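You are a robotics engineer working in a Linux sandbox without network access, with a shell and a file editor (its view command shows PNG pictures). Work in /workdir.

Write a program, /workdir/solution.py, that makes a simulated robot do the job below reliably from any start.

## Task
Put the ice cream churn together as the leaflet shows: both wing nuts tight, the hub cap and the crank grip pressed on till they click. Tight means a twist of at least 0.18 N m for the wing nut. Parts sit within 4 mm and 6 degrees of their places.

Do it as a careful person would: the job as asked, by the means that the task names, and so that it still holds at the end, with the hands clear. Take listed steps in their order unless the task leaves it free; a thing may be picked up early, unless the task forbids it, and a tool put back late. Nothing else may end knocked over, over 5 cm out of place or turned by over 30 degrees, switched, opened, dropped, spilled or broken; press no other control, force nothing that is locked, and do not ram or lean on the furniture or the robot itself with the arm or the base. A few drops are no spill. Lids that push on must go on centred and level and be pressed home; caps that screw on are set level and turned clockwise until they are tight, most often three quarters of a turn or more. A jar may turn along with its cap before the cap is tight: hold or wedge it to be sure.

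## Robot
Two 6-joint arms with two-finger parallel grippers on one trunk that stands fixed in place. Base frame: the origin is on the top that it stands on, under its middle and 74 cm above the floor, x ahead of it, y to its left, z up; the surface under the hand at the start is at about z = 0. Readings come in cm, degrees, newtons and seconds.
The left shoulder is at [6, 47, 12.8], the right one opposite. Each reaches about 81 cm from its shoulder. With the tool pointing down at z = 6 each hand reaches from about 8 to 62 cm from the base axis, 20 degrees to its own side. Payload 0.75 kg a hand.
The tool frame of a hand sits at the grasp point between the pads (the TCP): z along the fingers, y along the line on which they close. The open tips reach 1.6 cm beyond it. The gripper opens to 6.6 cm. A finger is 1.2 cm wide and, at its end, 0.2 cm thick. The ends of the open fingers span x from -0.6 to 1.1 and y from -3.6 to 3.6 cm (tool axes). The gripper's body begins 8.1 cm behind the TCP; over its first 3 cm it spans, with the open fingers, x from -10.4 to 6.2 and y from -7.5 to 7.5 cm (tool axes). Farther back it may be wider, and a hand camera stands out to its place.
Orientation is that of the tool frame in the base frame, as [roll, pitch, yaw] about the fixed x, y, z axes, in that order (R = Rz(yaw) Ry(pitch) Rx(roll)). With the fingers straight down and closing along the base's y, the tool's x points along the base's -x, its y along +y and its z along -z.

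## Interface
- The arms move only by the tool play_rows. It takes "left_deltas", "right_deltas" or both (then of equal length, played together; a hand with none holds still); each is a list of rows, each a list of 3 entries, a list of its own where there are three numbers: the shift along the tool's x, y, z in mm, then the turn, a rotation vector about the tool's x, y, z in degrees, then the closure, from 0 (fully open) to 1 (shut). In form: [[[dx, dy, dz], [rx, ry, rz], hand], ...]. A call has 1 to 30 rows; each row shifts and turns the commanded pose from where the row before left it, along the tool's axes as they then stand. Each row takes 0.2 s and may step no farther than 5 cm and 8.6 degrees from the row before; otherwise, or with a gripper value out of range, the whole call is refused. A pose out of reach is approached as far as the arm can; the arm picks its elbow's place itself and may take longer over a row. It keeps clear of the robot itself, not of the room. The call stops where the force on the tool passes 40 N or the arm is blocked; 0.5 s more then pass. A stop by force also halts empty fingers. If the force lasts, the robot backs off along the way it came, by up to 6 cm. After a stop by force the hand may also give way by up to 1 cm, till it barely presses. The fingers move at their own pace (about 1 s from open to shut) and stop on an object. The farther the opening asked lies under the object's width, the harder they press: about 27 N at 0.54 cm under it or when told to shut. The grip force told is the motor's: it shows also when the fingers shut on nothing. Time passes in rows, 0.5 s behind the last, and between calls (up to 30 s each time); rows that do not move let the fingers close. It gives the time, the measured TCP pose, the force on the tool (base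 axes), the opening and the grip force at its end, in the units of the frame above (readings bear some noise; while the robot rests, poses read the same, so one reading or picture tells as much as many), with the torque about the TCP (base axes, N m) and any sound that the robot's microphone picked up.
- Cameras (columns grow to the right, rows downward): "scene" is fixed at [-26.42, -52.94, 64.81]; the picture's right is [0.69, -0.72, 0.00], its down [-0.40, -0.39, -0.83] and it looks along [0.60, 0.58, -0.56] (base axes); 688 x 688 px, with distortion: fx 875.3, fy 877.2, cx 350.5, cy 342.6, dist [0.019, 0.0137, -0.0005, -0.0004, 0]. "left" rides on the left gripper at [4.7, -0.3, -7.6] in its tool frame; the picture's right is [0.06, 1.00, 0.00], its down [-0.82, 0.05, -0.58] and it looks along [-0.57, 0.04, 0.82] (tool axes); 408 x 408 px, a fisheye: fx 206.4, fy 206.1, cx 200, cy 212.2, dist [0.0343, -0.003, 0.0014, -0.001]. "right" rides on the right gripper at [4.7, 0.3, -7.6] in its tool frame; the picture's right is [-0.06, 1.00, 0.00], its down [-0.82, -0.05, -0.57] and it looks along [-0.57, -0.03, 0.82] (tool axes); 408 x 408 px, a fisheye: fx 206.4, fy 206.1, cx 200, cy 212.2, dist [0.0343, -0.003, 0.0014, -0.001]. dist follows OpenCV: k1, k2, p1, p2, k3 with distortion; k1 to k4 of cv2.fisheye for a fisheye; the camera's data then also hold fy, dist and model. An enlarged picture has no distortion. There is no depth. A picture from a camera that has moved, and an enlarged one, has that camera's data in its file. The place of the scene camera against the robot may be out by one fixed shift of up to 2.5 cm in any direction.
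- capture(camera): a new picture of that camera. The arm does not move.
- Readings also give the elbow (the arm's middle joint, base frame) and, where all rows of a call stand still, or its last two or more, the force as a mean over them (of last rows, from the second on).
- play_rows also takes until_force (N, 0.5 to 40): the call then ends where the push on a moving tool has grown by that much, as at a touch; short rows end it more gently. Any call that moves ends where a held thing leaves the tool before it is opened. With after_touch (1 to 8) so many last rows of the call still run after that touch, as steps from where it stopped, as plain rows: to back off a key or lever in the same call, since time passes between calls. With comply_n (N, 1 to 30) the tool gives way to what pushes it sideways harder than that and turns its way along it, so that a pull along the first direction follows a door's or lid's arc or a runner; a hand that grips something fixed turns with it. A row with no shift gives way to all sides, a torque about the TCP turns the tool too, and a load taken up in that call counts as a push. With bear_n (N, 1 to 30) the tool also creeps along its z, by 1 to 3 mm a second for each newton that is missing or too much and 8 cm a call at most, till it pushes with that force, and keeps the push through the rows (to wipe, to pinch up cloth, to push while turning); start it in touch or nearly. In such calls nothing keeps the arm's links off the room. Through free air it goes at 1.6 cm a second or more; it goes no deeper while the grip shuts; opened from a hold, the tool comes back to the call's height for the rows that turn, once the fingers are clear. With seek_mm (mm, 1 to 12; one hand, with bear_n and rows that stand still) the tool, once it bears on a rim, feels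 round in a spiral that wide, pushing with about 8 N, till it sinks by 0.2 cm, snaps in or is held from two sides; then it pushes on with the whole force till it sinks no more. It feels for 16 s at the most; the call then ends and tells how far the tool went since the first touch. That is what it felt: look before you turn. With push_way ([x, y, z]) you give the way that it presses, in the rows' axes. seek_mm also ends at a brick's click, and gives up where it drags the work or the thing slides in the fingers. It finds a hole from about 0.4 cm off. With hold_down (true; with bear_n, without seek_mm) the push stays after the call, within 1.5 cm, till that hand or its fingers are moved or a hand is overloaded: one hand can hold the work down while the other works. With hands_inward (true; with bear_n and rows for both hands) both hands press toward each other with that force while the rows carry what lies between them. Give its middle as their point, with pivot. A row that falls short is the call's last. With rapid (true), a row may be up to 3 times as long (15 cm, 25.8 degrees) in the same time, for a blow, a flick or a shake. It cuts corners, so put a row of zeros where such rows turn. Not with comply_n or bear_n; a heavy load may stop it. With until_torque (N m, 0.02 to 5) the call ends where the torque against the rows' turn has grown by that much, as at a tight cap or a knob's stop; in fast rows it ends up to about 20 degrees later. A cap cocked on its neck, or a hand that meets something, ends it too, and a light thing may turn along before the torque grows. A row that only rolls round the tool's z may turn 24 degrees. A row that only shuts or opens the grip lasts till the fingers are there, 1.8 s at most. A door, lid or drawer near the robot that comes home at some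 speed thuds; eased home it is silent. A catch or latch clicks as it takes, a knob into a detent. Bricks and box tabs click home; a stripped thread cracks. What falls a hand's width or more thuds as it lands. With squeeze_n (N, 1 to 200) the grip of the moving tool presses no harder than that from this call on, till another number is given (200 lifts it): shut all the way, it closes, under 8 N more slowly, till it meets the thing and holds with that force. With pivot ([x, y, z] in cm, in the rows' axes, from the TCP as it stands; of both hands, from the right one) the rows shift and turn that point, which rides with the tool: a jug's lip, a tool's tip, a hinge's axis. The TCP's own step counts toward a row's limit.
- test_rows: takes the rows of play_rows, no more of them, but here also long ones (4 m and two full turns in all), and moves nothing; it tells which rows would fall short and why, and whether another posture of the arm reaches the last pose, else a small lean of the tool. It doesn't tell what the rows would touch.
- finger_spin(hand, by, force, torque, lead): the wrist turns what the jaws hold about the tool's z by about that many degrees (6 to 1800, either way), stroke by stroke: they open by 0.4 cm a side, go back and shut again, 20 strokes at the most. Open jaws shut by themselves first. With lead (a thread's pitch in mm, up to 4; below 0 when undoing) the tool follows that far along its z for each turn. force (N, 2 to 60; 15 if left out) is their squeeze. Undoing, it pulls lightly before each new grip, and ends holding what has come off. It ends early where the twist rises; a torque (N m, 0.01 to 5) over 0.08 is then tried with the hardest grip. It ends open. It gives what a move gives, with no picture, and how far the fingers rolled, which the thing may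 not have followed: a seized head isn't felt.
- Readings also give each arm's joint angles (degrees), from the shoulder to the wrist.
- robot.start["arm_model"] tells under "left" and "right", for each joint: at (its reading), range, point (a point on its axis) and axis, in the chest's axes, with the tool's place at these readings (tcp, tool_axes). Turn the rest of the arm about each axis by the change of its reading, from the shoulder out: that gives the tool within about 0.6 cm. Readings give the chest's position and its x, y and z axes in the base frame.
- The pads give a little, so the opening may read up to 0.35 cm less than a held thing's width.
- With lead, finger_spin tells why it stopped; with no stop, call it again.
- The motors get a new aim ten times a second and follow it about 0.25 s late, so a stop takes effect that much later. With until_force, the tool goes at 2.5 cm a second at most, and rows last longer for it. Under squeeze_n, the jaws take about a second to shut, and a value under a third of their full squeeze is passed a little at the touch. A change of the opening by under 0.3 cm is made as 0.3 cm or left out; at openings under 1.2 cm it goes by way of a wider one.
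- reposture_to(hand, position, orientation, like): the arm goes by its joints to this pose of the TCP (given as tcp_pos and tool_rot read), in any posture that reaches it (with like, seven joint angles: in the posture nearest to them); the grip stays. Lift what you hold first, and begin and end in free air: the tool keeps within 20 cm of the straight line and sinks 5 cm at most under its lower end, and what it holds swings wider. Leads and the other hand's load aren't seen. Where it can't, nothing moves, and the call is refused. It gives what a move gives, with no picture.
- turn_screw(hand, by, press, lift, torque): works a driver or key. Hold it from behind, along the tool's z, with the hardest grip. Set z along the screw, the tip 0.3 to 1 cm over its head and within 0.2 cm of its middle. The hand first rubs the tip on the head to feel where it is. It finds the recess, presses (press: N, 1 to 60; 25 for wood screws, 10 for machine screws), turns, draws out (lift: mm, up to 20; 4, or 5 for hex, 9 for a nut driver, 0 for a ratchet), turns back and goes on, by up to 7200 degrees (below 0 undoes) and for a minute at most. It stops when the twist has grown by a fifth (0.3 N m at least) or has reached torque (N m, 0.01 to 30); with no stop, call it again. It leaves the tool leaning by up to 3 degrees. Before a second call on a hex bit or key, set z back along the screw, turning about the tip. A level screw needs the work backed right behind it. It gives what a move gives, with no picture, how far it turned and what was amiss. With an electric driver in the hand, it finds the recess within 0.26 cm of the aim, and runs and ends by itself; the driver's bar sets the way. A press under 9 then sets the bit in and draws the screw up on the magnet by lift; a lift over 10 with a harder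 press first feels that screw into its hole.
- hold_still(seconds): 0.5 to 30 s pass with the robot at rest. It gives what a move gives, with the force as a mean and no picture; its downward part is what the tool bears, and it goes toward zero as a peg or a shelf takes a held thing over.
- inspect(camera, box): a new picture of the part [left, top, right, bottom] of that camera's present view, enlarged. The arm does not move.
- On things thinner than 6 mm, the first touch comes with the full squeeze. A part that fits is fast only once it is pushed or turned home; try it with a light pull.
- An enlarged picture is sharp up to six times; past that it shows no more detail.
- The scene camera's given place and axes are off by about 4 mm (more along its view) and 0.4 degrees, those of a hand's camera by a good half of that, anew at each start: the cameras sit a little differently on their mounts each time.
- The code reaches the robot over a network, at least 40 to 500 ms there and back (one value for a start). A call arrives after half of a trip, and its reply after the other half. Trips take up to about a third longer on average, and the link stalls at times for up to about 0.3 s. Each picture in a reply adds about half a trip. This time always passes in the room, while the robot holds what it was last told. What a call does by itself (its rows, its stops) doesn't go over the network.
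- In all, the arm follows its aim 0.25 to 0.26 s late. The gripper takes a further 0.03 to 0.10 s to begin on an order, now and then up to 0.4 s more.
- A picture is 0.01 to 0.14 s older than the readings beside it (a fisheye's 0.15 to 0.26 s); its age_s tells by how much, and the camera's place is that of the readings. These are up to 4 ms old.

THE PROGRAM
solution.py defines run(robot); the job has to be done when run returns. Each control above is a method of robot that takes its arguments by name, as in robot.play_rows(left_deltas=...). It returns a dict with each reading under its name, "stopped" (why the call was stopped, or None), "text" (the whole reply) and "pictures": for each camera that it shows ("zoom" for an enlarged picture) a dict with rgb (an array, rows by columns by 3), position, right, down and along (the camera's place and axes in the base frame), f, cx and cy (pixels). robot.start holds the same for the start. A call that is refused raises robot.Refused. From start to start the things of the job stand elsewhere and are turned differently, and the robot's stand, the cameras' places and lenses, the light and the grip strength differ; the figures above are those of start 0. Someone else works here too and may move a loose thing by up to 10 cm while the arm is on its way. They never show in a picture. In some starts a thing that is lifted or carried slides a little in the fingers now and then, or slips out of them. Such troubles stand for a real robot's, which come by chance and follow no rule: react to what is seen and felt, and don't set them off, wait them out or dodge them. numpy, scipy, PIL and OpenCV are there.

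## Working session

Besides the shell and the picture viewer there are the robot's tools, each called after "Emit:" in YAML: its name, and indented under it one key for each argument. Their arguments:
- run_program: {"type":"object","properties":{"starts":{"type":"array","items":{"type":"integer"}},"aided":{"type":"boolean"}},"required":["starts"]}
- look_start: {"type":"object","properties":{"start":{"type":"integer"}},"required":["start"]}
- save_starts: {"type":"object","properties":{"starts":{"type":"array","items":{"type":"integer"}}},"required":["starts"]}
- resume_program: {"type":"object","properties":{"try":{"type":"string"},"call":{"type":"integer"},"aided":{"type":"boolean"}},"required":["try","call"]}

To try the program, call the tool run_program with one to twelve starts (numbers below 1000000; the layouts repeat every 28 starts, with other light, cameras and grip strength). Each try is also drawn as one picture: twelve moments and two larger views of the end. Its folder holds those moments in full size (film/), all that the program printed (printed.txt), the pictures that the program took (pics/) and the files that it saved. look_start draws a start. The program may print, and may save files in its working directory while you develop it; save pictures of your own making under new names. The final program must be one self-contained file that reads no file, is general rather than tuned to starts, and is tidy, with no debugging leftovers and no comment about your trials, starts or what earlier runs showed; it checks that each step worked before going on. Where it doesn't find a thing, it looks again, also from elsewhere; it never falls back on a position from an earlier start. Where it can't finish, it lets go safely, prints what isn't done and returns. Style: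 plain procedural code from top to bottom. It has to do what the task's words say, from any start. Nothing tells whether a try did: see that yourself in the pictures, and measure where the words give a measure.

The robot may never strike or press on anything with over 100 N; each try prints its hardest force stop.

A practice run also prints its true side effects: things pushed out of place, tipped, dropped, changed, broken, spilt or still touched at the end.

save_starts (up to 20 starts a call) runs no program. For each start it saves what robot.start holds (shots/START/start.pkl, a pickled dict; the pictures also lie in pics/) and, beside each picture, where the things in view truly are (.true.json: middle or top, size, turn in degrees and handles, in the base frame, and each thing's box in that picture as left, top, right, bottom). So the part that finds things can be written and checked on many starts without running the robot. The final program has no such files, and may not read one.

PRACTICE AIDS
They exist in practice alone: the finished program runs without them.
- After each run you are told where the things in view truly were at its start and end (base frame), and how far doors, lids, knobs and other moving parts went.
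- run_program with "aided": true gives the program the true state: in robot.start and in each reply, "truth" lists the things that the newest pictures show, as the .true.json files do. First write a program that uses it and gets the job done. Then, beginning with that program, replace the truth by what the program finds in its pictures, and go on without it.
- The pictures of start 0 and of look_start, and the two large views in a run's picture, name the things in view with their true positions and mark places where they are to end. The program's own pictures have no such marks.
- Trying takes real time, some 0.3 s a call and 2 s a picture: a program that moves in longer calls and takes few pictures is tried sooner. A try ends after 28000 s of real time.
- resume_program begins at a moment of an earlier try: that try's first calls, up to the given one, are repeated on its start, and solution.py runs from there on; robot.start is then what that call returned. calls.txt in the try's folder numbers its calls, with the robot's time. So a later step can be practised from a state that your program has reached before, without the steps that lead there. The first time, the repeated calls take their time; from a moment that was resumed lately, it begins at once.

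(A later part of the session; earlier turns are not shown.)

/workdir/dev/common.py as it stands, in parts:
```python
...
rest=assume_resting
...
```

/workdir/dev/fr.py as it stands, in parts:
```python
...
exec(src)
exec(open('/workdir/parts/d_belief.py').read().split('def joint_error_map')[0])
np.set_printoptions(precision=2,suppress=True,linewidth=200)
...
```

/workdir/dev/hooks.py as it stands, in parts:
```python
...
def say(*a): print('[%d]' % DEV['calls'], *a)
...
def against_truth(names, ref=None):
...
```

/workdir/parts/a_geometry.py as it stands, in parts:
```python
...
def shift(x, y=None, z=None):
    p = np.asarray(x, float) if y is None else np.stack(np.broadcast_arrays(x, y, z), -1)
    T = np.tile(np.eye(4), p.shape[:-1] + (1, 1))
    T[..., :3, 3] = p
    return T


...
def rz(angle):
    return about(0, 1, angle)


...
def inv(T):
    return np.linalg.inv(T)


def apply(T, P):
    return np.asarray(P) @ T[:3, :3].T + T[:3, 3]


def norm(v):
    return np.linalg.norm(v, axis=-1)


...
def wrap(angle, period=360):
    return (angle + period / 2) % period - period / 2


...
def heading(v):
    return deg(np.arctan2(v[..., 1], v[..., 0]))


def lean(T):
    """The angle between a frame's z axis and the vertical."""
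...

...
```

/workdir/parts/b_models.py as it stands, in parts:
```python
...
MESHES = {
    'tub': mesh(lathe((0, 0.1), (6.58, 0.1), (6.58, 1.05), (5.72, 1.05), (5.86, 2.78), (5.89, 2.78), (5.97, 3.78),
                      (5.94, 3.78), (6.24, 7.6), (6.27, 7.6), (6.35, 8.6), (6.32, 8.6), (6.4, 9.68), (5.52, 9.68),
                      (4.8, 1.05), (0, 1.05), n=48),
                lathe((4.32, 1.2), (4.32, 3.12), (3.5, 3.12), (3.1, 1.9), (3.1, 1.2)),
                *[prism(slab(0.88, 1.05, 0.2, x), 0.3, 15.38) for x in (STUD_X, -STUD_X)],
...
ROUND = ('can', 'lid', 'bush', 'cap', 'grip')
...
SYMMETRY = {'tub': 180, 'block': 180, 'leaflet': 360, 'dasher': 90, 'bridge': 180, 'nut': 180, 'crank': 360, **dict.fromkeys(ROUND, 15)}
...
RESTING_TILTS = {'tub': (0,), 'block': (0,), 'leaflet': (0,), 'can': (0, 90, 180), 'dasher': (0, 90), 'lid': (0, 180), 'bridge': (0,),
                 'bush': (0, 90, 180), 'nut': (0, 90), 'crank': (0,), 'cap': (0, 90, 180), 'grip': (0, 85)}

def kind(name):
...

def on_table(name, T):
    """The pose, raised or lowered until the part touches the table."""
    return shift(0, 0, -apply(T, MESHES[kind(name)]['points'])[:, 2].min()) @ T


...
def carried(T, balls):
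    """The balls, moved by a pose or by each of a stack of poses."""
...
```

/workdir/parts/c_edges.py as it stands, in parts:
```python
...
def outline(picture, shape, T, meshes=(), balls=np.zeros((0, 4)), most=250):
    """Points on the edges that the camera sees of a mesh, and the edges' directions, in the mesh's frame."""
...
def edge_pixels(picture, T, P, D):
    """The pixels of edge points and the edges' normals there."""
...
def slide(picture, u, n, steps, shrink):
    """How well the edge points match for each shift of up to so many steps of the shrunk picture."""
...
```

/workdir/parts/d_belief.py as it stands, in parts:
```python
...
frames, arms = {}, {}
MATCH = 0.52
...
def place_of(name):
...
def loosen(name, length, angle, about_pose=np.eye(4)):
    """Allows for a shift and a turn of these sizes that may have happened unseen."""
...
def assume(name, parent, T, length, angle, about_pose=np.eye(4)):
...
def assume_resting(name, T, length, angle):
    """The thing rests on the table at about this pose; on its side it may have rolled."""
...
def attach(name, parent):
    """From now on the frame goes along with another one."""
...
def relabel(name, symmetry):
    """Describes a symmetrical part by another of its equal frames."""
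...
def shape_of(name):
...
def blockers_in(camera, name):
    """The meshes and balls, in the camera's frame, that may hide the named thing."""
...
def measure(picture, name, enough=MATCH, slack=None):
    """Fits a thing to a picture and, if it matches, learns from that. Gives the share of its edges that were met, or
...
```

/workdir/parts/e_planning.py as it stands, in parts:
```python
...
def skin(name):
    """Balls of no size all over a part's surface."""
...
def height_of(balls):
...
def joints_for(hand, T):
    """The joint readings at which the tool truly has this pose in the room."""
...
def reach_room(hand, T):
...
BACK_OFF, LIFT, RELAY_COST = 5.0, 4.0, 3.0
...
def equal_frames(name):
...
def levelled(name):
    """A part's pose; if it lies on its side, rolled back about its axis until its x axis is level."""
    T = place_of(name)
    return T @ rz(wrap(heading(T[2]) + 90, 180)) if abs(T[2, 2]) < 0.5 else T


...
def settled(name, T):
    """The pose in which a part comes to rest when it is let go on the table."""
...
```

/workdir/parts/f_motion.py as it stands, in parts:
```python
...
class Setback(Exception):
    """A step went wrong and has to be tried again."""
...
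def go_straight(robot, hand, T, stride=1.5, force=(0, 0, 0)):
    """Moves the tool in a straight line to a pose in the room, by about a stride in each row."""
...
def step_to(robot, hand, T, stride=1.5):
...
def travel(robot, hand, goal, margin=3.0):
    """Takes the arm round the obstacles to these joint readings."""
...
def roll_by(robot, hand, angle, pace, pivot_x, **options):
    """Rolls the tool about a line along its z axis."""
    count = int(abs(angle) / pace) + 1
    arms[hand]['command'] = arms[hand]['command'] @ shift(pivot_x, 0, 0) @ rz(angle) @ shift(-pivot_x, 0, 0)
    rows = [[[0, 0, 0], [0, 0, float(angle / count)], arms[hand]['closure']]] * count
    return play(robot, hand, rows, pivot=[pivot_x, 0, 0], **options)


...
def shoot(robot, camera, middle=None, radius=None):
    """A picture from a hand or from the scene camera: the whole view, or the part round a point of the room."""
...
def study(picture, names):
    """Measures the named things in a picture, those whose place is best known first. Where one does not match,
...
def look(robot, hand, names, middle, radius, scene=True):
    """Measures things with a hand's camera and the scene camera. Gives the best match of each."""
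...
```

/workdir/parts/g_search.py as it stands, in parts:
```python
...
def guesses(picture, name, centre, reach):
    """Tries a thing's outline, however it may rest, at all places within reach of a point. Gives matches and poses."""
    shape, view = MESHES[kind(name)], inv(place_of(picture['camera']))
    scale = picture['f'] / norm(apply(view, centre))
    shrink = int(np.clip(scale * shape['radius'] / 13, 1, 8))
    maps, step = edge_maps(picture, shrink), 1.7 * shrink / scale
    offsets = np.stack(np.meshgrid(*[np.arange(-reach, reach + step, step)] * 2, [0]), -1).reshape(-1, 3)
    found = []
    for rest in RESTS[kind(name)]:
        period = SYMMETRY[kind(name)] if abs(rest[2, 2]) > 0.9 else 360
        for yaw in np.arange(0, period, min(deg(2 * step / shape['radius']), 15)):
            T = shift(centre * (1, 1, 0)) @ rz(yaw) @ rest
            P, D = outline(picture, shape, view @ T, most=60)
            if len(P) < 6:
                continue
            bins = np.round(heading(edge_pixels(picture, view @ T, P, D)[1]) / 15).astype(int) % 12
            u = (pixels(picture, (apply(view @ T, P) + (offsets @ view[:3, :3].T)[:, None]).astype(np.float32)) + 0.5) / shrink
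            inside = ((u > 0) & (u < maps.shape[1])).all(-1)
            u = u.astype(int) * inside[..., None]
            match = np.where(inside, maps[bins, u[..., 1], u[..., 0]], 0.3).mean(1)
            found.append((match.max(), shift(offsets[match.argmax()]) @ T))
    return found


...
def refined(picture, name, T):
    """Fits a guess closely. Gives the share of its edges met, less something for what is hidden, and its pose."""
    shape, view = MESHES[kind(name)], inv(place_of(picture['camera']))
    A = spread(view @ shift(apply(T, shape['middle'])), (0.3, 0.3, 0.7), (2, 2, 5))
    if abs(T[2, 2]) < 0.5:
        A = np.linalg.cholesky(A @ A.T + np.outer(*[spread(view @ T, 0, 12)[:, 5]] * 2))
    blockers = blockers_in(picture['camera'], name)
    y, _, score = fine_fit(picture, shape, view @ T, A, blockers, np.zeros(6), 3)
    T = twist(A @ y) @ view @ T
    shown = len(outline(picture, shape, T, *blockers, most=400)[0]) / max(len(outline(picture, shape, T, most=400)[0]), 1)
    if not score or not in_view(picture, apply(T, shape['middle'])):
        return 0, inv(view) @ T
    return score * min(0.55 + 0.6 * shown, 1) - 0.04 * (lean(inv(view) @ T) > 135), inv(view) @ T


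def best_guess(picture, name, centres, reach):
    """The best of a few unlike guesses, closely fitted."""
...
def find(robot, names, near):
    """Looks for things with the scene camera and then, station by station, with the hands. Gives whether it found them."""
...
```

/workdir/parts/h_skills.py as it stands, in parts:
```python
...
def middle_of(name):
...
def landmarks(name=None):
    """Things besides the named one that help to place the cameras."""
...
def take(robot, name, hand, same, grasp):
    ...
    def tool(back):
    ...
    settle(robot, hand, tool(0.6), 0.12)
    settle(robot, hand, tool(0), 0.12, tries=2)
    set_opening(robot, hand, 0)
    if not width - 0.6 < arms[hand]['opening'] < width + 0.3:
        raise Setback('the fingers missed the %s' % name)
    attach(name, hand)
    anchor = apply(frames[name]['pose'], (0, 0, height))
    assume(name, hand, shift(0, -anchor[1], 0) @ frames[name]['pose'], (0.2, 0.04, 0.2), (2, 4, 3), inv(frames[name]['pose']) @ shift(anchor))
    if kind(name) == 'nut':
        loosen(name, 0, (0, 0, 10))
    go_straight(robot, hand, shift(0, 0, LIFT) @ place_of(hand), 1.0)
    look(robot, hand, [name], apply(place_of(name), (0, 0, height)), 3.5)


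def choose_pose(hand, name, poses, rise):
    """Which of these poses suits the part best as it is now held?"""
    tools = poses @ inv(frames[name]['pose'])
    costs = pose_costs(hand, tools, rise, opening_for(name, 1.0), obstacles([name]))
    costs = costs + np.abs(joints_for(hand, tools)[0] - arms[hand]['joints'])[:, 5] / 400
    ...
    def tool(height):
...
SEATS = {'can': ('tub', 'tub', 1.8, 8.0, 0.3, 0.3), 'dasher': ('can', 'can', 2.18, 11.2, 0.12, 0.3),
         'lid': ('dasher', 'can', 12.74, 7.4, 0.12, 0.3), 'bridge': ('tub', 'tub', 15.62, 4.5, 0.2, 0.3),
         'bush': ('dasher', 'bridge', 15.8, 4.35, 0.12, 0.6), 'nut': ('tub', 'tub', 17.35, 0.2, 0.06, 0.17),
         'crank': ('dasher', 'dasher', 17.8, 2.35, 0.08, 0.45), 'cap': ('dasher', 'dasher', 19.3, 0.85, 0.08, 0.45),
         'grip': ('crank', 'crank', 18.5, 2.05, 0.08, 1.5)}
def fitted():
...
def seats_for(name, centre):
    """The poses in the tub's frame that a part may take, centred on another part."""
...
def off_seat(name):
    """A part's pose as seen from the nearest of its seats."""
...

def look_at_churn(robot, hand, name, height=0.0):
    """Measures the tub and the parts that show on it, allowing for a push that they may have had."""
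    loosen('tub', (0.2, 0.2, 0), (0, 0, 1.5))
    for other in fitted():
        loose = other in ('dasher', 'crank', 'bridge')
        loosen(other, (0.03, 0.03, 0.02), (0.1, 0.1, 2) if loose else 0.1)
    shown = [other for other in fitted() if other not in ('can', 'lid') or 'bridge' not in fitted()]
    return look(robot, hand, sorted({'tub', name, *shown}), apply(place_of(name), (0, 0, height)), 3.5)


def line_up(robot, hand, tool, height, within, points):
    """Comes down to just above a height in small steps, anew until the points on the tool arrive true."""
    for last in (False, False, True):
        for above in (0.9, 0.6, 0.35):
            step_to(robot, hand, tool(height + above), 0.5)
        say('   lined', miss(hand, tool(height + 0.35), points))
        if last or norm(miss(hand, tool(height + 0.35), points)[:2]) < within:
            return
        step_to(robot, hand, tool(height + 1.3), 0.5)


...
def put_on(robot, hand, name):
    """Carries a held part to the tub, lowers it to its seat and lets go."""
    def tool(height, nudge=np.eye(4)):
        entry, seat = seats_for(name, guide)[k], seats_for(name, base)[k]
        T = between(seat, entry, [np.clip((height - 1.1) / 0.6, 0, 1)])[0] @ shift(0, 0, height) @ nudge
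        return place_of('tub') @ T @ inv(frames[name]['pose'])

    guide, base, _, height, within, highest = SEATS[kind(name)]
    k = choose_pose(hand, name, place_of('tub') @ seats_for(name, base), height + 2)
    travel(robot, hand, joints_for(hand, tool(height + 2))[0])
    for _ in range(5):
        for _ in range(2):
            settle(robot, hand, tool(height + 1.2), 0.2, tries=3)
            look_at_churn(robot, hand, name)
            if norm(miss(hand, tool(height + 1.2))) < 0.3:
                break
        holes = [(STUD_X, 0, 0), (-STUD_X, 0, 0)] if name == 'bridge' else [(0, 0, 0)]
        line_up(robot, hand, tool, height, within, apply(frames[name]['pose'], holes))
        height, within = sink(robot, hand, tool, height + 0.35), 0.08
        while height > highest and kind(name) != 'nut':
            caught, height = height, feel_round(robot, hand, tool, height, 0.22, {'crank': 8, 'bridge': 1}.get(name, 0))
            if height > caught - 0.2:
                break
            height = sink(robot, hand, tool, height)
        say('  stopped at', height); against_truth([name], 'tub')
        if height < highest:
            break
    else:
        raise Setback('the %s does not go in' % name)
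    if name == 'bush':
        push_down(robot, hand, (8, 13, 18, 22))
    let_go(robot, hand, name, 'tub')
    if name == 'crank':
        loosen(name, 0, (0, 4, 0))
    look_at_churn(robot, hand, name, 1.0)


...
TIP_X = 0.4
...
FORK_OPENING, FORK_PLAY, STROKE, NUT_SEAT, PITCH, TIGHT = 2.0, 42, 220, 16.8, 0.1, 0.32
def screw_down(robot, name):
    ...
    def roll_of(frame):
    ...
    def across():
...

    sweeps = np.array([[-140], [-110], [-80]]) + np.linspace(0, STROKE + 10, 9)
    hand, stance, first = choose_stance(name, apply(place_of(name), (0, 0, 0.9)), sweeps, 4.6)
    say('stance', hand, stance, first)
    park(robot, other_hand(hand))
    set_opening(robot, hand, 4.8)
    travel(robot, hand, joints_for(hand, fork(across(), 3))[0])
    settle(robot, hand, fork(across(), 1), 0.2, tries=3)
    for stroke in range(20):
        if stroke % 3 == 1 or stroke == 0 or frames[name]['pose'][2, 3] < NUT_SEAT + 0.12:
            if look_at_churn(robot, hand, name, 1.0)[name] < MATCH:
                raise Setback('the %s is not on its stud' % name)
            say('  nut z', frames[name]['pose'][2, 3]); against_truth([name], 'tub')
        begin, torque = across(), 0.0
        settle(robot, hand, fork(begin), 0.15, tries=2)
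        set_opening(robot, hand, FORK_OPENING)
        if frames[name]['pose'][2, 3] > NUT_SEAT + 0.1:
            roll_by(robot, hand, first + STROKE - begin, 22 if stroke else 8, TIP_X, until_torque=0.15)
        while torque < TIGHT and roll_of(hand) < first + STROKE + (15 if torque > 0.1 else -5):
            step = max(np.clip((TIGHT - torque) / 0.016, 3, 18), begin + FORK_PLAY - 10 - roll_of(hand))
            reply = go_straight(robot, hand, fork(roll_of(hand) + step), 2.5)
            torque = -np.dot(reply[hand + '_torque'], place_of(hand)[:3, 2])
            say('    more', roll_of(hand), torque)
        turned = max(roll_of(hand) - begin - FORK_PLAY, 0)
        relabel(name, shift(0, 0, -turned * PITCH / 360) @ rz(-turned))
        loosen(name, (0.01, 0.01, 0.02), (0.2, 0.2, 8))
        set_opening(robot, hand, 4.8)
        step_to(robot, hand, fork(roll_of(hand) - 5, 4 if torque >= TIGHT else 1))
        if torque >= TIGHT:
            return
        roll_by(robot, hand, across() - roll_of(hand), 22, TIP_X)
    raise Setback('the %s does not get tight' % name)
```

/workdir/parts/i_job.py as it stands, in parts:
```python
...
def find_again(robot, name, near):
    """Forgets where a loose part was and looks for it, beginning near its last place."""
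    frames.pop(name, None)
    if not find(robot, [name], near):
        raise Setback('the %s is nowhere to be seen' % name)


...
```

View /workdir/pics/a.png

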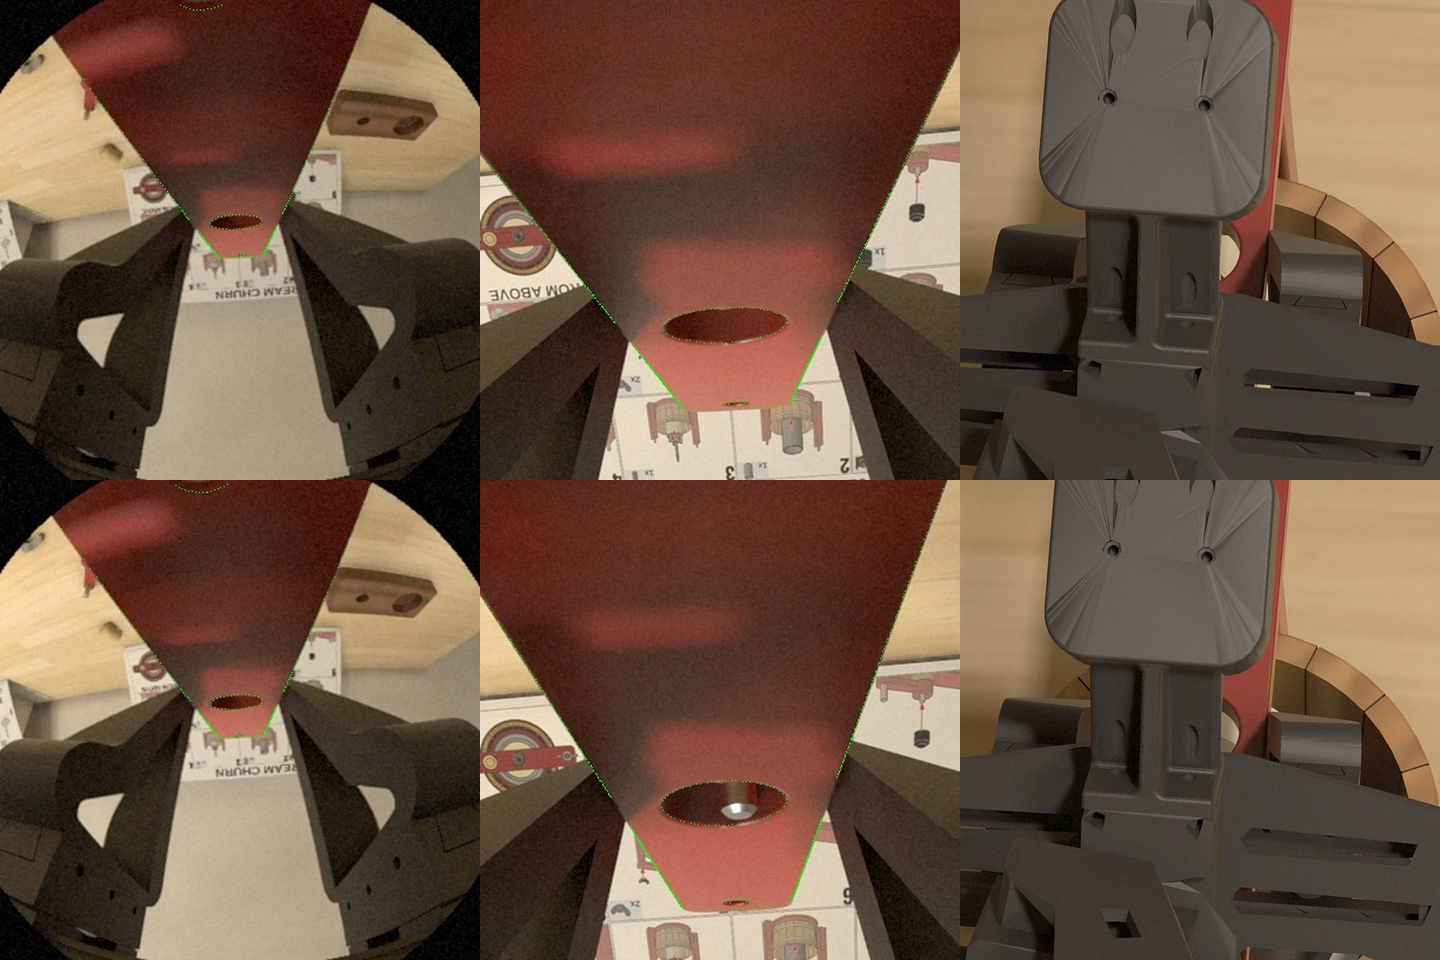

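```bash
cd /workdir; cp -r parts parts_bak_029; python - <<'EOF'
import re
def sub(f,a,b,n=1):
    s=open('parts/'+f).read(); assert s.count(a)>=1,(f,a); open('parts/'+f,'w').write(s.replace(a,b) if n==0 else s.replace(a,b,n))
sub('b_models.py',"'nut': (0, 90), 'crank'","'nut': (0, 90, 122, 180), 'crank'")
sub('b_models.py',"""def on_table(name, T):""","""def on_its_side(T):
    return abs(T[2, 2]) < 0.7


def on_table(name, T):""")
sub('d_belief.py',"if abs(T[2, 2]) < 0.5:","if on_its_side(T):")
sub('g_search.py',"if abs(T[2, 2]) < 0.5:","if on_its_side(T):")
sub('e_planning.py',"if abs(T[2, 2]) < 0.5 else T","if on_its_side(T) else T")
sub('g_search.py',"period = SYMMETRY[kind(name)] if abs(rest[2, 2]) > 0.9 else 360","period = 360 if on_its_side(rest) else SYMMETRY[kind(name)]")
sub('g_search.py',"(lean(inv(view) @ T) > 135)","(lean(inv(view) @ T) > 110)")
open('parts/d_belief.py','a').write('''

def find_turn(picture, name):
    """Turns the belief of a part about its axis to where its outline matches an enlarged picture best."""
    def match(R):
        P, D = outline(picture, shape_of(name), T @ R, *blockers, most=80)
        return slide(picture, *edge_pixels(picture, T @ R, P, D), 5, shrink).max() if len(P) > 12 else 0

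    if picture is not None and kind(name) not in ROUND:
        T, blockers = inv(place_of(picture['camera'])) @ place_of(name), blockers_in(picture['camera'], name)
        shrink = int(np.clip(picture['f'] / norm(T[:3, 3]) * shape_of(name)['radius'] / 25, 1, 8))
        relabel(name, max(rz(np.arange(0, SYMMETRY[kind(name)], 7.5)), key=match))
''')
sub('f_motion.py',"""    rows = [[[0, 0, 0], [0, 0, float(angle / count)], arms[hand]['closure']]] * count
""","""    rows = [[[0, 0, 0], [0, 0, float(angle / count * (k < count))], arms[hand]['closure']] for k in range(min(count + 2, 30))]
""")
s=open('parts/h_skills.py').read()
a=s.index("def look_at_churn"); b=s.index("def line_up")
s=s[:a]+'''def watch_tub(robot):
    """Measures the tub with the scene camera, allowing for a push. If it has been moved far, finds it anew."""
    loosen('tub', (0.25, 0.25, 0), (0, 0, 2))
    picture = shoot(robot, 'scene', middle_of('tub'), 13)
    if (study(picture, ['tub']).get('tub') or 1) >= MATCH:
        return
    if (measure(picture, 'tub', MATCH + 0.05, ('tub', (1.5, 1.5, 0), (0, 0, 10))) or 0) < MATCH + 0.05:
        picture = shoot(robot, 'scene', middle_of('tub'), 24)
        score, T = best_guess(picture, 'tub', [middle_of('tub')], 11)
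        say('  tub anew', score)
        if score > MATCH + 0.05:
            T = max(T @ equal_frames('tub'), key=lambda U: U[:3, 0] @ place_of('tub')[:3, 0])
            assume_resting('tub', settled('tub', T), 1.5, 5)
            measure(picture, 'tub')


def look_at_churn(robot, hand, name, height=0.0):
    """Measures a part together with the tub and the parts that show on it. Gives how well the part matched."""
    watch_tub(robot)
    for other in fitted():
        loose = other in ('dasher', 'crank', 'bridge')
        loosen(other, (0.03, 0.03, 0.02), (0.1, 0.1, 2) if loose else 0.1)
    shown = [other for other in fitted() if other not in ('can', 'lid') or 'bridge' not in fitted()]
    return look(robot, hand, sorted({name, *landmarks(), *shown}), apply(place_of(name), (0, 0, height)), 3.5)[name]


def confirm(robot, hand, name, highest):
    """Makes sure that a part is on its seat, or at most so high above it."""
    height = MESHES[kind(name)]['points'][:, 2].max() - 0.8
    seen = look_at_churn(robot, hand, name, height)
    if seen < MATCH:
        loosen(name, (0.25, 0.25, 0.7), 6)
        find_turn(shoot(robot, hand, middle_of(name), 3.5), name)
        seen = look_at_churn(robot, hand, name, height)
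    off = off_seat(name)
    say('  confirm', name, '%.2f' % seen, off[:3, 3], 'lean %.1f' % lean(off), 'turn %.1f' % heading(off[:3, 0]))
    if seen < MATCH or norm(off[:2, 3]) > 0.4 or off[2, 3] > highest or lean(off) > 12:
        attach(name, None)
        raise Setback('the %s is not on its seat' % name)


'''+s[b:]
s=s.replace('''    guide, base, _, height, within, highest = SEATS[kind(name)]
    k = choose_pose(hand, name, place_of('tub') @ seats_for(name, base), height + 2)
    travel(robot, hand, joints_for(hand, tool(height + 2))[0])
''','''    guide, base, _, height, within, highest = SEATS[kind(name)]
    watch_tub(robot)
    k = choose_pose(hand, name, place_of('tub') @ seats_for(name, base), height + 2)
    if name == 'bridge':
        # From right above, the bridge hides the tub from the hand's camera.
        beside = tool(height + 2) @ shift(0, np.array([8, -8]), 0)
        travel(robot, hand, joints_for(hand, beside[reach_room(hand, beside).argmax()])[0])
        look_at_churn(robot, hand, name)
    travel(robot, hand, joints_for(hand, tool(height + 2))[0])
''')
s=s.replace('''        while height > highest and kind(name) != 'nut':
''','''        if kind(name) == 'nut':
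            look_at_churn(robot, hand, name)
            say('  nut held', off_seat(name)[:3, 3]); against_truth([name], 'tub')
            if norm(off_seat(name)[:2, 3]) < 0.17 and off_seat(name)[2, 3] < highest:
                break
            height = SEATS['nut'][3]
            step_to(robot, hand, shift(0, 0, 1.2) @ place_of(hand), 0.5)
            continue
        while height > highest:
''')
s=s.replace("'nut': ('tub', 'tub', 17.35, 0.2, 0.06, 0.17)","'nut': ('tub', 'tub', 17.35, 0.2, 0.06, 0.33)")
s=s.replace('''        loosen(name, 0, (0, 4, 0))
    look_at_churn(robot, hand, name, 1.0)
''','''        loosen(name, 0, (0, 4, 0))
    confirm(robot, hand, name, highest + 0.2)
''')
s=s.replace('''    go_straight(robot, hand, shift(0, 0, LIFT) @ place_of(hand), 1.0)
    look(robot, hand, [name], apply''','''    _, _, seat, entry, _, _ = SEATS[kind(name)]
    lowest = height_of(carried(place_of(name), skin(name)))
    go_straight(robot, hand, shift(0, 0, LIFT if lowest < 1.5 else max(seat + entry + 2 - lowest, 1)) @ place_of(hand), 1.0)
    look(robot, hand, [name], apply''')
s=s.replace('''    for stroke in range(20):
        if stroke % 3 == 1 or stroke == 0 or frames[name]['pose'][2, 3] < NUT_SEAT + 0.12:
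            if look_at_churn(robot, hand, name, 1.0)[name] < MATCH:
                raise Setback('the %s is not on its stud' % name)
            say('  nut z', frames[name]['pose'][2, 3]); against_truth([name], 'tub')
''','''    confirm(robot, hand, name, 0.5)
    for stroke in range(24):
''')
s=s.replace('''        if torque >= TIGHT:
            return
        roll_by(robot, hand, across() - roll_of(hand), 22, TIP_X)
''','''        if torque < TIGHT:
            roll_by(robot, hand, across() - roll_of(hand), 22, TIP_X)
        watch_tub(robot)
        picture = shoot(robot, hand, middle_of(name), 3.5)
        study(picture, ['bridge'])
        was = place_of(name)
        find_turn(picture, name)
        if (study(picture, [name]).get(name) or 0) < MATCH:
            confirm(robot, hand, name, 0.5)
        say('  nut z %.2f' % frames[name]['pose'][2, 3], 'coasted %.0f' % wrap(heading((inv(was) @ place_of(name))[:3, 0]), 180)); against_truth([name], 'tub')
        if torque >= TIGHT and frames[name]['pose'][2, 3] < NUT_SEAT + 0.25:
            return
''')
s=s.replace("            say('    more', roll_of(hand), torque)\n","            if torque > 0.08: say('    more', roll_of(hand), torque)\n")
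open('parts/h_skills.py','w').write(s)
sub('i_job.py','''    """Forgets where a loose part was and looks for it, beginning near its last place."""
    frames.pop(name, None)
    if not find(robot, [name], near):
        raise Setback('the %s is nowhere to be seen' % name)
''','''    """Forgets where a loose part was and looks for it on the table. If it isn't there, it may be perched on the tub."""
    was = inv(place_of('tub')) @ place_of(name) if name in frames else np.eye(4)
    frames.pop(name, None)
    if not find(robot, [name], near):
        if was[2, 3] < 1.5 or norm(was[:2, 3]) > 10:
            raise Setback('the %s is nowhere to be seen' % name)
        watch_tub(robot)
        assume(name, None, place_of('tub') @ was, 0.3, 4)
''')
EOF
python build.py xr
```

```text
built xr 1962 lines
```

Emit:
run_program:
  starts: [1,4,9,16,2,3,5,6]
  aided: true

```text
start 1: the program ran to its end; ended at 1482 s after 1031 calls; force stops 0; side effects: none; picture: runs/030_start1/film.png
truly, at the start (base frame, cm): churn tub middle [30.8, 10.3, 8.8], turned -105.0 degrees; freezer can middle [19.1, 55.0, 5.8], turned 12.0 degrees; dasher middle [30.8, 26.4, 9.0], turned -61.0 degrees; can lid middle [16.5, 33.5, 1.2], turned 77.0 degrees; churn bridge middle [44.0, 11.4, 0.6], turned -86.0 degrees; brass bush middle [47.5, 7.9, 1.1], turned 93.0 degrees; churn crank middle [37.6, -8.3, 1.4], turned 114.0 degrees; wing nut middle [14.2, 13.7, 0.8], turned -101.0 degrees; wing nut middle [38.2, -24.8, 0.8], turned -106.0 degrees; hub cap middle [16.8, 8.1, 0.9], turned -15.0 degrees; crank grip middle [13.3, 2.5, 1.2], turned 110.0 degrees; dasher block middle [41.8, 39.5, 1.2], turned -90.0 degrees; pump collar middle [37.8, -39.0, 1.7], turned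 -90.0 degrees; ice cream churn leaflet middle [61.3, 14.9, 13.3], turned -87.0 degrees; dosing cup middle [28.3, -46.0, 2.6], turned -90.0 degrees; square pump jar middle [39.8, -48.0, 5.3], turned -84.0 degrees
truly, at the end (base frame, cm): churn tub middle [31.3, 10.6, 8.8], turned -108.0 degrees; freezer can middle [31.3, 10.7, 7.6], turned -72.0 degrees; can lid middle [31.3, 10.6, 13.9], turned 76.0 degrees; churn bridge middle [31.3, 10.6, 16.2], turned -108.0 degrees; brass bush middle [31.3, 10.6, 16.8], turned 79.0 degrees; churn crank middle [32.0, 12.9, 19.2], turned 74.0 degrees; wing nut middle [33.8, 18.4, 17.8], turned -33.0 degrees; wing nut middle [28.8, 2.8, 17.8], turned -151.0 degrees; hub cap middle [31.3, 10.6, 20.1], turned -2.0 degrees; crank grip middle [13.3, 2.5, 1.2], turned 110.0 degrees
Setback with the second nut: the second nut does not get tight.
Setback with the cap: the cap is not where it was.
Setback with the grip: the right arm does not reach there.
Setback with the grip: the right arm does not reach there.
Setback with the grip: the right arm does not reach there.
Setback with the grip: the right arm does not reach there.
Setback with the grip: the right arm does not reach there.
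Setback with the grip: the right arm does not reach there.
Traceback (most recent call last):
  File "solution.py", line 1951, in run
    main(robot)
    ~~~~^^^^^^^
  File "solution.py", line 1959, in main
    if not CFG.get('resume'): return real_run(robot)
                                     ~~~~~~~~^^^^^^^
  File "solution.py", line 1841, in run
    empty_hands(robot)
    ~~~~~~~~~~~^^^^^^^
  File "solution.py", line 1778, in empty_hands
    draw_back(robot, hand)
    ~~~~~~~~~^^^^^^^^^^^^^
  File "solution.py", line 1759, in draw_back
    go_straight(robot, hand, place_of(hand) @ shift(0, 0, -2.5), 1.0)
    ~~~~~~~~~~~^^^^^^^^^^^^^^^^^^^^^^^^^^^^^^^^^^^^^^^^^^^^^^^^^^^^^^
  File "solution.py", line 1049, in go_straight
    raise Setback('the %s arm does not reach there' % hand)
<run_path>.Setback: the right arm does not reach there

start 4: the program ran to its end; ended at 1176 s after 777 calls; force stops 0; side effects: none; picture: runs/030_start4/film.png
truly, at the start (base frame, cm): churn tub middle [29.3, 5.2, 8.8], turned -98.0 degrees; freezer can middle [48.0, 43.6, 5.8], turned 25.0 degrees; dasher middle [47.7, 14.9, 9.0], turned -156.0 degrees; can lid middle [29.8, 25.1, 1.2], turned -176.0 degrees; churn bridge middle [42.7, -20.4, 0.6], turned -112.0 degrees; brass bush middle [21.3, 29.8, 1.1], turned 39.0 degrees; churn crank middle [16.2, -2.1, 1.4], turned -9.0 degrees; wing nut middle [48.2, -1.0, 0.8], turned -59.0 degrees; wing nut middle [16.5, 3.2, 0.8], turned 9.0 degrees; hub cap middle [21.2, -28.4, 0.9], turned -144.0 degrees; crank grip middle [30.9, -22.3, 1.2], turned -7.0 degrees; dasher block middle [41.8, 29.5, 1.2], turned -90.0 degrees; ice cream churn leaflet middle [62.7, 5.0, 13.3], turned -90.0 degrees; pump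 collar middle [37.8, -49.0, 1.7], turned -90.0 degrees
truly, at the end (base frame, cm): churn tub middle [29.5, 5.1, 8.8], turned -99.0 degrees; freezer can middle [29.4, 5.1, 7.6], turned -26.0 degrees; can lid middle [29.4, 5.1, 14.0], turned 162.0 degrees; churn bridge middle [29.4, 5.2, 16.2], turned -99.0 degrees; brass bush middle [29.4, 5.2, 16.8], turned 17.0 degrees; churn crank middle [29.8, 7.5, 19.2], turned 81.0 degrees; wing nut middle [28.1, -3.0, 17.8], turned -143.0 degrees; wing nut middle [30.8, 13.2, 17.8], turned 144.0 degrees; hub cap middle [29.4, 5.2, 20.1], turned 140.0 degrees; crank grip middle [31.0, -22.0, 1.2], turned 65.0 degrees; pump stand middle [32.3, -75.0, 1.5], turned -90.0 degrees; pump barrel middle [39.8, -89.0, 6.1], turned -90.0 degrees; dosing cup middle [28.3, -56.0, 2.6], turned -90.0 degrees
Setback with the grip: no clear way for the right arm.
Setback with the grip: no clear way for the right arm.
Setback with the grip: no clear way for the right arm.
Setback with the grip: no clear way for the right arm.
Setback with the grip: no clear way for the right arm.
Setback with the grip: the right arm does not reach there.
Traceback (most recent call last):
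  File "solution.py", line 1951, in run
    main(robot)
    ~~~~^^^^^^^
  File "solution.py", line 1959, in main
    if not CFG.get('resume'): return real_run(robot)
                                     ~~~~~~~~^^^^^^^
  File "solution.py", line 1841, in run
    empty_hands(robot)
    ~~~~~~~~~~~^^^^^^^
  File "solution.py", line 1778, in empty_hands
    draw_back(robot, hand)
    ~~~~~~~~~^^^^^^^^^^^^^
  File "solution.py", line 1759, in draw_back
    go_straight(robot, hand, place_of(hand) @ shift(0, 0, -2.5), 1.0)
    ~~~~~~~~~~~^^^^^^^^^^^^^^^^^^^^^^^^^^^^^^^^^^^^^^^^^^^^^^^^^^^^^^
  File "solution.py", line 1049, in go_straight
    raise Setback('the %s arm does not reach there' % hand)
<run_path>.Setback: the right arm does not reach there

start 9: the program ran to its end; ended at 1267 s after 879 calls; force stops 0; side effects: none; picture: runs/030_start9/film.png
truly, at the start (base frame, cm): churn tub middle [16.5, 2.6, 8.8], turned 97.0 degrees; freezer can middle [33.3, 6.9, 5.8], turned 8.0 degrees; dasher middle [29.1, 14.8, 9.0], turned 10.0 degrees; can lid middle [16.6, 25.6, 1.2], turned 65.0 degrees; churn bridge middle [43.7, -24.7, 0.6], turned 107.0 degrees; brass bush middle [14.4, 17.0, 1.1], turned -81.0 degrees; churn crank middle [14.2, -33.9, 1.4], turned 145.0 degrees; wing nut middle [28.0, 22.4, 0.8], turned -69.0 degrees; wing nut middle [26.2, -14.2, 0.8], turned 0.0 degrees; hub cap middle [6.6, -13.1, 0.9], turned 166.0 degrees; crank grip middle [34.2, -2.6, 1.2], turned -20.0 degrees; pump collar middle [32.8, -49.0, 1.7], turned -90.0 degrees; ice cream churn leaflet middle [56.3, 9.3, 13.3], turned -90.0 degrees; dasher block middle [36.8, 29.5, 1.2], turned -90.0 degrees; square pump jar middle [34.8, -58.0, 5.3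], turned -84.0 degrees; dosing cup middle [23.3, -56.0, 2.6], turned -90.0 degrees
truly, at the end (base frame, cm): churn tub middle [16.6, 2.8, 8.8], turned 99.0 degrees; freezer can middle [16.6, 2.7, 7.6], turned -28.0 degrees; dasher middle [16.7, 2.6, 11.2], turned 9.0 degrees; can lid middle [16.7, 2.7, 13.9], turned 60.0 degrees; churn bridge middle [16.6, 2.7, 16.2], turned 99.0 degrees; brass bush middle [16.7, 2.7, 16.8], turned -71.0 degrees; churn crank middle [13.3, -34.8, 1.4], turned 127.0 degrees; wing nut middle [17.9, -5.3, 17.8], turned -125.0 degrees; wing nut middle [15.3, 10.9, 17.8], turned 130.0 degrees; hub cap middle [6.6, -13.1, 0.9], turned 166.0 degrees; crank grip middle [34.2, -2.6, 1.2], turned -20.0 degrees; pump stand middle [27.3, -75.0, 1.5], turned -90.0 degrees; dosing cup middle [23.3, -56.0, 2.6], turned -90.0 degrees; square pump jar middle [34.8, -58.0, 5.3], turned -84.0 degrees; pump barrel middle [34.8, -89.0, 6.1], turned -90.0 degrees; pump collar middle [32.8, -49.0, 1.7], turned -90.0 degrees
Setback with the lid: the lid is not where it was.
Setback with the crank: the fingers missed the crank.
Setback with the crank: the fingers missed the crank.
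Setback with the crank: the fingers missed the crank.
Setback with the crank: the fingers missed the crank.
Setback with the crank: the fingers missed the crank.
Setback with the crank: the fingers missed the crank.
Not done: crank, cap, grip.

start 16: the program ran to its end; ended at 1286 s after 962 calls; force stops 0; side effects: none; picture: runs/030_start16/film.png
truly, at the start (base frame, cm): churn tub middle [24.5, 6.7, 8.8], turned -1.0 degrees; freezer can middle [29.6, 20.7, 5.8], turned 97.0 degrees; dasher middle [38.3, 10.1, 9.0], turned -74.0 degrees; can lid middle [25.6, 31.8, 1.2], turned 107.0 degrees; churn bridge middle [44.0, -30.6, 0.6], turned -49.0 degrees; brass bush middle [45.3, 8.5, 1.1], turned 12.0 degrees; churn crank middle [32.8, -10.6, 1.4], turned -35.0 degrees; wing nut middle [24.8, -14.9, 0.8], turned -124.0 degrees; wing nut middle [49.5, 3.4, 0.8], turned 70.0 degrees; hub cap middle [19.4, -34.2, 0.9], turned -36.0 degrees; crank grip middle [46.2, -15.0, 1.2], turned 13.0 degrees; dasher block middle [41.8, 29.5, 1.2], turned -90.0 degrees; ice cream churn leaflet middle [62.7, 5.0, 13.3], turned -90.0 degrees; pump collar middle [37.8, -49.0, 1.7], turned -90.0 degrees; dosing cup middle [28.3, -56.0, 2.6], turned -90.0 degrees
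truly, at the end (base frame, cm): churn tub middle [25.6, 7.7, 8.8], turned 11.0 degrees; freezer can middle [25.5, 7.8, 7.6], turned 77.0 degrees; can lid middle [25.5, 7.8, 14.0], turned 85.0 degrees; churn bridge middle [25.5, 7.7, 16.2], turned -169.0 degrees; brass bush middle [25.6, 7.8, 16.8], turned -10.0 degrees; churn crank middle [23.2, 7.4, 19.2], turned -170.0 degrees; wing nut middle [17.5, 6.2, 17.8], turned -167.0 degrees; wing nut middle [33.6, 9.2, 17.8], turned 144.0 degrees; hub cap middle [25.5, 7.8, 20.1], turned 100.0 degrees; crank grip middle [46.2, -15.0, 1.2], turned 13.0 degrees; pump stand middle [32.3, -75.0, 1.5], turned -90.0 degrees; pump barrel middle [39.8, -89.0, 6.1], turned -90.0 degrees; drying block middle [39.8, -96.0, 1.7], turned -90.0 degrees; dosing cup middle [28.3, -56.0, 2.6], turned -90.0 degrees; square pump jar middle [39.8, -58.0, 5.3], turned -84.0 degrees; pump collar middle [37.8, -49.0, 1.7], turned -90.0 degrees
Setback with the second nut: stopped in row 4 (left hand): the held thing left the tool; the commanded pose is now the measured one.
Setback with the second nut: stopped in row 5 (left hand): the held thing left the tool; the commanded pose is now the measured one.
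Setback with the grip: the right arm does not reach there.
Setback with the grip: the right arm does not reach there.
Setback with the grip: the right arm does not reach there.
Setback with the grip: the right arm does not reach there.
Setback with the grip: the right arm does not reach there.
Setback with the grip: the right arm does not reach there.
Traceback (most recent call last):
  File "solution.py", line 1951, in run
    main(robot)
    ~~~~^^^^^^^
  File "solution.py", line 1959, in main
    if not CFG.get('resume'): return real_run(robot)
                                     ~~~~~~~~^^^^^^^
  File "solution.py", line 1841, in run
    empty_hands(robot)
    ~~~~~~~~~~~^^^^^^^
  File "solution.py", line 1778, in empty_hands
    draw_back(robot, hand)
    ~~~~~~~~~^^^^^^^^^^^^^
  File "solution.py", line 1759, in draw_back
    go_straight(robot, hand, place_of(hand) @ shift(0, 0, -2.5), 1.0)
    ~~~~~~~~~~~^^^^^^^^^^^^^^^^^^^^^^^^^^^^^^^^^^^^^^^^^^^^^^^^^^^^^^
  File "solution.py", line 1049, in go_straight
    raise Setback('the %s arm does not reach there' % hand)
<run_path>.Setback: the right arm does not reach there

start 2: the program ran to its end; ended at 1425 s after 1148 calls; force stops 0; side effects: none; picture: runs/030_start2/film.png
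truly, at the start (base frame, cm): churn tub middle [25.1, 25.5, 8.8], turned 92.0 degrees; freezer can middle [21.5, 62.5, 5.8], turned 155.0 degrees; dasher middle [31.7, 44.4, 9.0], turned 77.0 degrees; can lid middle [12.3, 32.4, 1.2], turned 90.0 degrees; churn bridge middle [44.0, -1.3, 0.6], turned -91.0 degrees; brass bush middle [42.8, 35.5, 1.1], turned -171.0 degrees; churn crank middle [13.5, -6.0, 1.4], turned 109.0 degrees; wing nut middle [43.0, 17.2, 0.8], turned 156.0 degrees; wing nut middle [30.8, 3.6, 0.8], turned -170.0 degrees; hub cap middle [49.3, 12.9, 0.9], turned 103.0 degrees; crank grip middle [28.6, 9.3, 1.2], turned -8.0 degrees; dasher block middle [41.8, 49.5, 1.2], turned -90.0 degrees; square pump jar middle [39.8, -38.0, 5.3], turned -84.0 degrees; pump stand middle [32.3, -55.0, 1.5], turned -90.0 degrees; dosing cup middle [28.3, -36.0, 2.6], turned -90.0 degrees; pump barrel middle [39.8, -69.0, 6.1], turned -90.0 degrees
truly, at the end (base frame, cm): churn tub middle [25.1, 25.2, 8.8], turned 101.0 degrees; freezer can middle [25.2, 25.2, 7.6], turned 64.0 degrees; dasher middle [25.1, 25.1, 11.2], turned 10.0 degrees; can lid middle [25.2, 25.1, 13.9], turned 113.0 degrees; churn bridge middle [25.1, 25.2, 16.2], turned -78.0 degrees; brass bush middle [25.0, 25.2, 16.8], turned 126.0 degrees; churn crank middle [13.5, -6.0, 1.4], turned 109.0 degrees; wing nut middle [43.0, 17.2, 0.8], turned 156.0 degrees; wing nut middle [26.7, 17.2, 18.4], turned -151.0 degrees; hub cap middle [49.3, 12.9, 0.9], turned 103.0 degrees; crank grip middle [28.6, 9.3, 1.2], turned -8.0 degrees; pump barrel middle [39.8, -69.0, 6.1], turned -90.0 degrees; pump stand middle [32.3, -55.0, 1.5], turned -90.0 degrees; pump plunger middle [39.8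, -78.5, 6.0], turned -90.0 degrees; drying block middle [39.8, -76.0, 1.7], turned -90.0 degrees
Setback with the first nut: stopped in row 4 (right hand): the held thing left the tool; the commanded pose is now the measured one.
Setback with the first nut: the first nut is nowhere to be seen.
Setback with the first nut: the first nut is nowhere to be seen.
Setback with the first nut: the first nut is nowhere to be seen.
Setback with the first nut: the first nut is nowhere to be seen.
Setback with the first nut: the first nut is nowhere to be seen.
Not done: first nut, second nut, crank, cap, grip.

start 3: the program ran to its end; ended at 1372 s after 964 calls; force stops 0; side effects: none; picture: runs/030_start3/film.png
truly, at the start (base frame, cm): churn tub middle [29.8, 0.8, 8.8], turned -81.0 degrees; freezer can middle [17.0, 34.8, 5.8], turned -71.0 degrees; dasher middle [46.3, 37.1, 9.0], turned 122.0 degrees; can lid middle [12.1, 0.9, 1.2], turned 59.0 degrees; churn bridge middle [10.2, -17.4, 0.6], turned -118.0 degrees; brass bush middle [13.2, 22.2, 1.1], turned 5.0 degrees; churn crank middle [24.3, -42.9, 1.4], turned 44.0 degrees; wing nut middle [27.9, -23.9, 0.8], turned -52.0 degrees; wing nut middle [10.5, -34.2, 0.8], turned -123.0 degrees; hub cap middle [34.2, -20.1, 0.9], turned -47.0 degrees; crank grip middle [22.6, -16.6, 1.2], turned -27.0 degrees; pump collar middle [32.8, -54.0, 1.7], turned -90.0 degrees; square pump jar middle [34.8, -63.0, 5.3], turned -84.0 degrees; ice cream churn leaflet middle [56.7, 2.1, 13.3], turned -89.0 degrees; dasher block middle [36.8, 24.5, 1.2], turned -90.0 degrees; dosing cup middle [23.3, -61.0, 2.6], turned -90.0 degrees
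truly, at the end (base frame, cm): churn tub middle [29.3, -7.3, 8.8], turned -94.0 degrees; freezer can middle [29.4, -7.3, 7.6], turned -120.0 degrees; dasher middle [29.4, -7.2, 11.2], turned 69.0 degrees; can lid middle [29.3, -7.2, 13.9], turned 74.0 degrees; churn bridge middle [29.3, -7.3, 16.2], turned -94.0 degrees; brass bush middle [29.3, -7.3, 16.8], turned -10.0 degrees; churn crank middle [24.3, -42.9, 1.4], turned 44.0 degrees; wing nut middle [28.7, -15.5, 18.0], turned -12.0 degrees; wing nut middle [10.5, -34.2, 0.8], turned -123.0 degrees; crank grip middle [22.6, -16.6, 1.2], turned -27.0 degrees; dosing cup middle [23.3, -61.0, 2.6], turned -90.0 degrees; pump stand middle [27.3, -80.0, 1.5], turned -90.0 degrees; square pump jar middle [34.8, -63.0, 5.3], turned -84.0 degrees; pump collar middle [32.8, -54.0, 1.7], turned -90.0 degrees; pump barrel middle [34.8, -94.0, 6.1], turned -90.0 degrees
Setback with the first nut: the first nut is not on its seat.
Setback with the first nut: stopped in row 10 (right hand): the arm was blocked; the commanded pose is now the measured one.
Setback with the first nut: stopped in row 5 (right hand): the held thing left the tool; the commanded pose is now the measured one.
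Setback with the first nut: the first nut is nowhere to be seen.
Setback with the first nut: the first nut is nowhere to be seen.
Setback with the first nut: the first nut is nowhere to be seen.
Not done: first nut, second nut, crank, cap, grip.

start 5: the program ran to its end; ended at 297 s after 156 calls; force stops 0; side effects: none; picture: runs/030_start5/film.png
truly, at the start (base frame, cm): churn tub middle [32.9, -18.9, 8.8], turned 100.0 degrees; freezer can middle [17.4, 30.2, 5.8], turned 62.0 degrees; dasher middle [36.8, 1.6, 9.0], turned 96.0 degrees; can lid middle [32.0, 16.0, 1.2], turned 169.0 degrees; churn bridge middle [49.1, -36.1, 0.6], turned 100.0 degrees; brass bush middle [48.2, -1.8, 1.1], turned 161.0 degrees; churn crank middle [17.6, -6.3, 1.4], turned 81.0 degrees; wing nut middle [25.6, -38.9, 0.8], turned -115.0 degrees; wing nut middle [19.6, -31.3, 0.8], turned 75.0 degrees; hub cap middle [40.1, -35.0, 0.9], turned 56.0 degrees; crank grip middle [42.6, -3.4, 1.2], turned 90.0 degrees; dasher block middle [41.8, 19.5, 1.2], turned -90.0 degrees; pump collar middle [37.8, -59.0, 1.7], turned -90.0 degrees
truly, at the end (base frame, cm): churn tub middle [32.9, -18.9, 8.8], turned 100.0 degrees; freezer can middle [17.4, 30.2, 5.8], turned 62.0 degrees; dasher middle [36.8, 1.6, 9.0], turned 96.0 degrees; can lid middle [32.0, 16.0, 1.2], turned 169.0 degrees; churn bridge middle [49.1, -36.1, 0.6], turned 100.0 degrees; brass bush middle [48.2, -1.8, 1.1], turned 161.0 degrees; churn crank middle [17.6, -6.3, 1.4], turned 81.0 degrees; wing nut middle [25.6, -38.9, 0.8], turned -115.0 degrees; wing nut middle [19.6, -31.3, 0.8], turned 75.0 degrees; crank grip middle [42.6, -3.4, 1.2], turned 90.0 degrees; dosing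 cup middle [28.3, -66.0, 2.6], turned -90.0 degrees; pump stand middle [32.3, -85.0, 1.5], turned -90.0 degrees; square pump jar middle [39.8, -68.0, 5.3], turned -84.0 degrees; pump collar middle [37.8, -59.0, 1.7], turned -90.0 degrees
Setback with the can: the can is not where it was.
Setback with the can: the can is not where it was.
Setback with the can: the can is not where it was.
Setback with the can: the can is not where it was.
Setback with the can: the can is not where it was.
Setback with the can: the can is not where it was.
Not done: can, dasher, lid, bridge, bush, first nut, second nut, crank, cap, grip.

start 6: the program ran to its end; ended at 830 s after 450 calls; force stops 0; side effects: none; picture: runs/030_start6/film.png
truly, at the start (base frame, cm): churn tub middle [22.2, 3.7, 8.8], turned 173.0 degrees; freezer can middle [20.4, 36.8, 5.8], turned -116.0 degrees; dasher middle [29.6, 22.8, 9.0], turned 17.0 degrees; can lid middle [39.3, 8.1, 1.2], turned -177.0 degrees; churn bridge middle [43.7, -20.3, 0.6], turned -109.0 degrees; brass bush middle [41.9, 16.4, 1.1], turned -156.0 degrees; churn crank middle [29.2, -14.7, 1.4], turned 147.0 degrees; wing nut middle [21.7, 22.7, 0.8], turned 168.0 degrees; wing nut middle [19.6, -14.7, 0.8], turned 146.0 degrees; hub cap middle [20.2, -7.8, 0.9], turned 14.0 degrees; crank grip middle [44.0, -0.9, 1.2], turned -51.0 degrees; ice cream churn leaflet middle [61.0, 2.6, 13.3], turned -87.0 degrees; dasher block middle [41.8, 29.5, 1.2], turned -90.0 degrees; pump collar middle [37.8, -49.0, 1.7], turned -90.0 degrees; dosing cup middle [28.3, -56.0, 2.6], turned -90.0 degrees
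truly, at the end (base frame, cm): churn tub middle [22.2, 3.7, 8.8], turned 173.0 degrees; freezer can middle [22.1, 3.7, 7.6], turned -151.0 degrees; dasher middle [22.1, 3.7, 11.2], turned -5.0 degrees; can lid middle [22.0, 3.7, 14.0], turned -171.0 degrees; churn bridge middle [22.1, 3.8, 16.2], turned 173.0 degrees; brass bush middle [22.1, 3.8, 16.9], turned -78.0 degrees; churn crank middle [29.2, -14.7, 1.4], turned 147.0 degrees; wing nut middle [21.7, 22.7, 0.8], turned 168.0 degrees; wing nut middle [11.8, -2.2, 0.7], turned 38.0 degrees; hub cap middle [20.2, -7.8, 0.9], turned 14.0 degrees; crank grip middle [44.0, -0.9, 1.2], turned -51.0 degrees; pump stand middle [32.3, -75.0, 1.5], turned -90.0 degrees; dosing cup middle [28.3, -56.0, 2.6], turned -90.0 degrees; square pump jar middle [39.8, -58.0, 5.3], turned -84.0 degrees; pump barrel middle [39.8, -89.0, 6.1], turned -90.0 degrees; pump collar middle [37.8, -49.0, 1.7], turned -90.0 degrees
Setback with the can: the can is not where it was.
Setback with the first nut: stopped in row 3 (left hand): the held thing left the tool; the commanded pose is now the measured one.
Setback with the first nut: no grasp leads the first nut to its place.
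Setback with the first nut: no grasp leads the first nut to its place.
Setback with the first nut: no grasp leads the first nut to its place.
Setback with the first nut: no grasp leads the first nut to its place.
Setback with the first nut: no grasp leads the first nut to its place.
Not done: first nut, second nut, crank, cap, grip.
```

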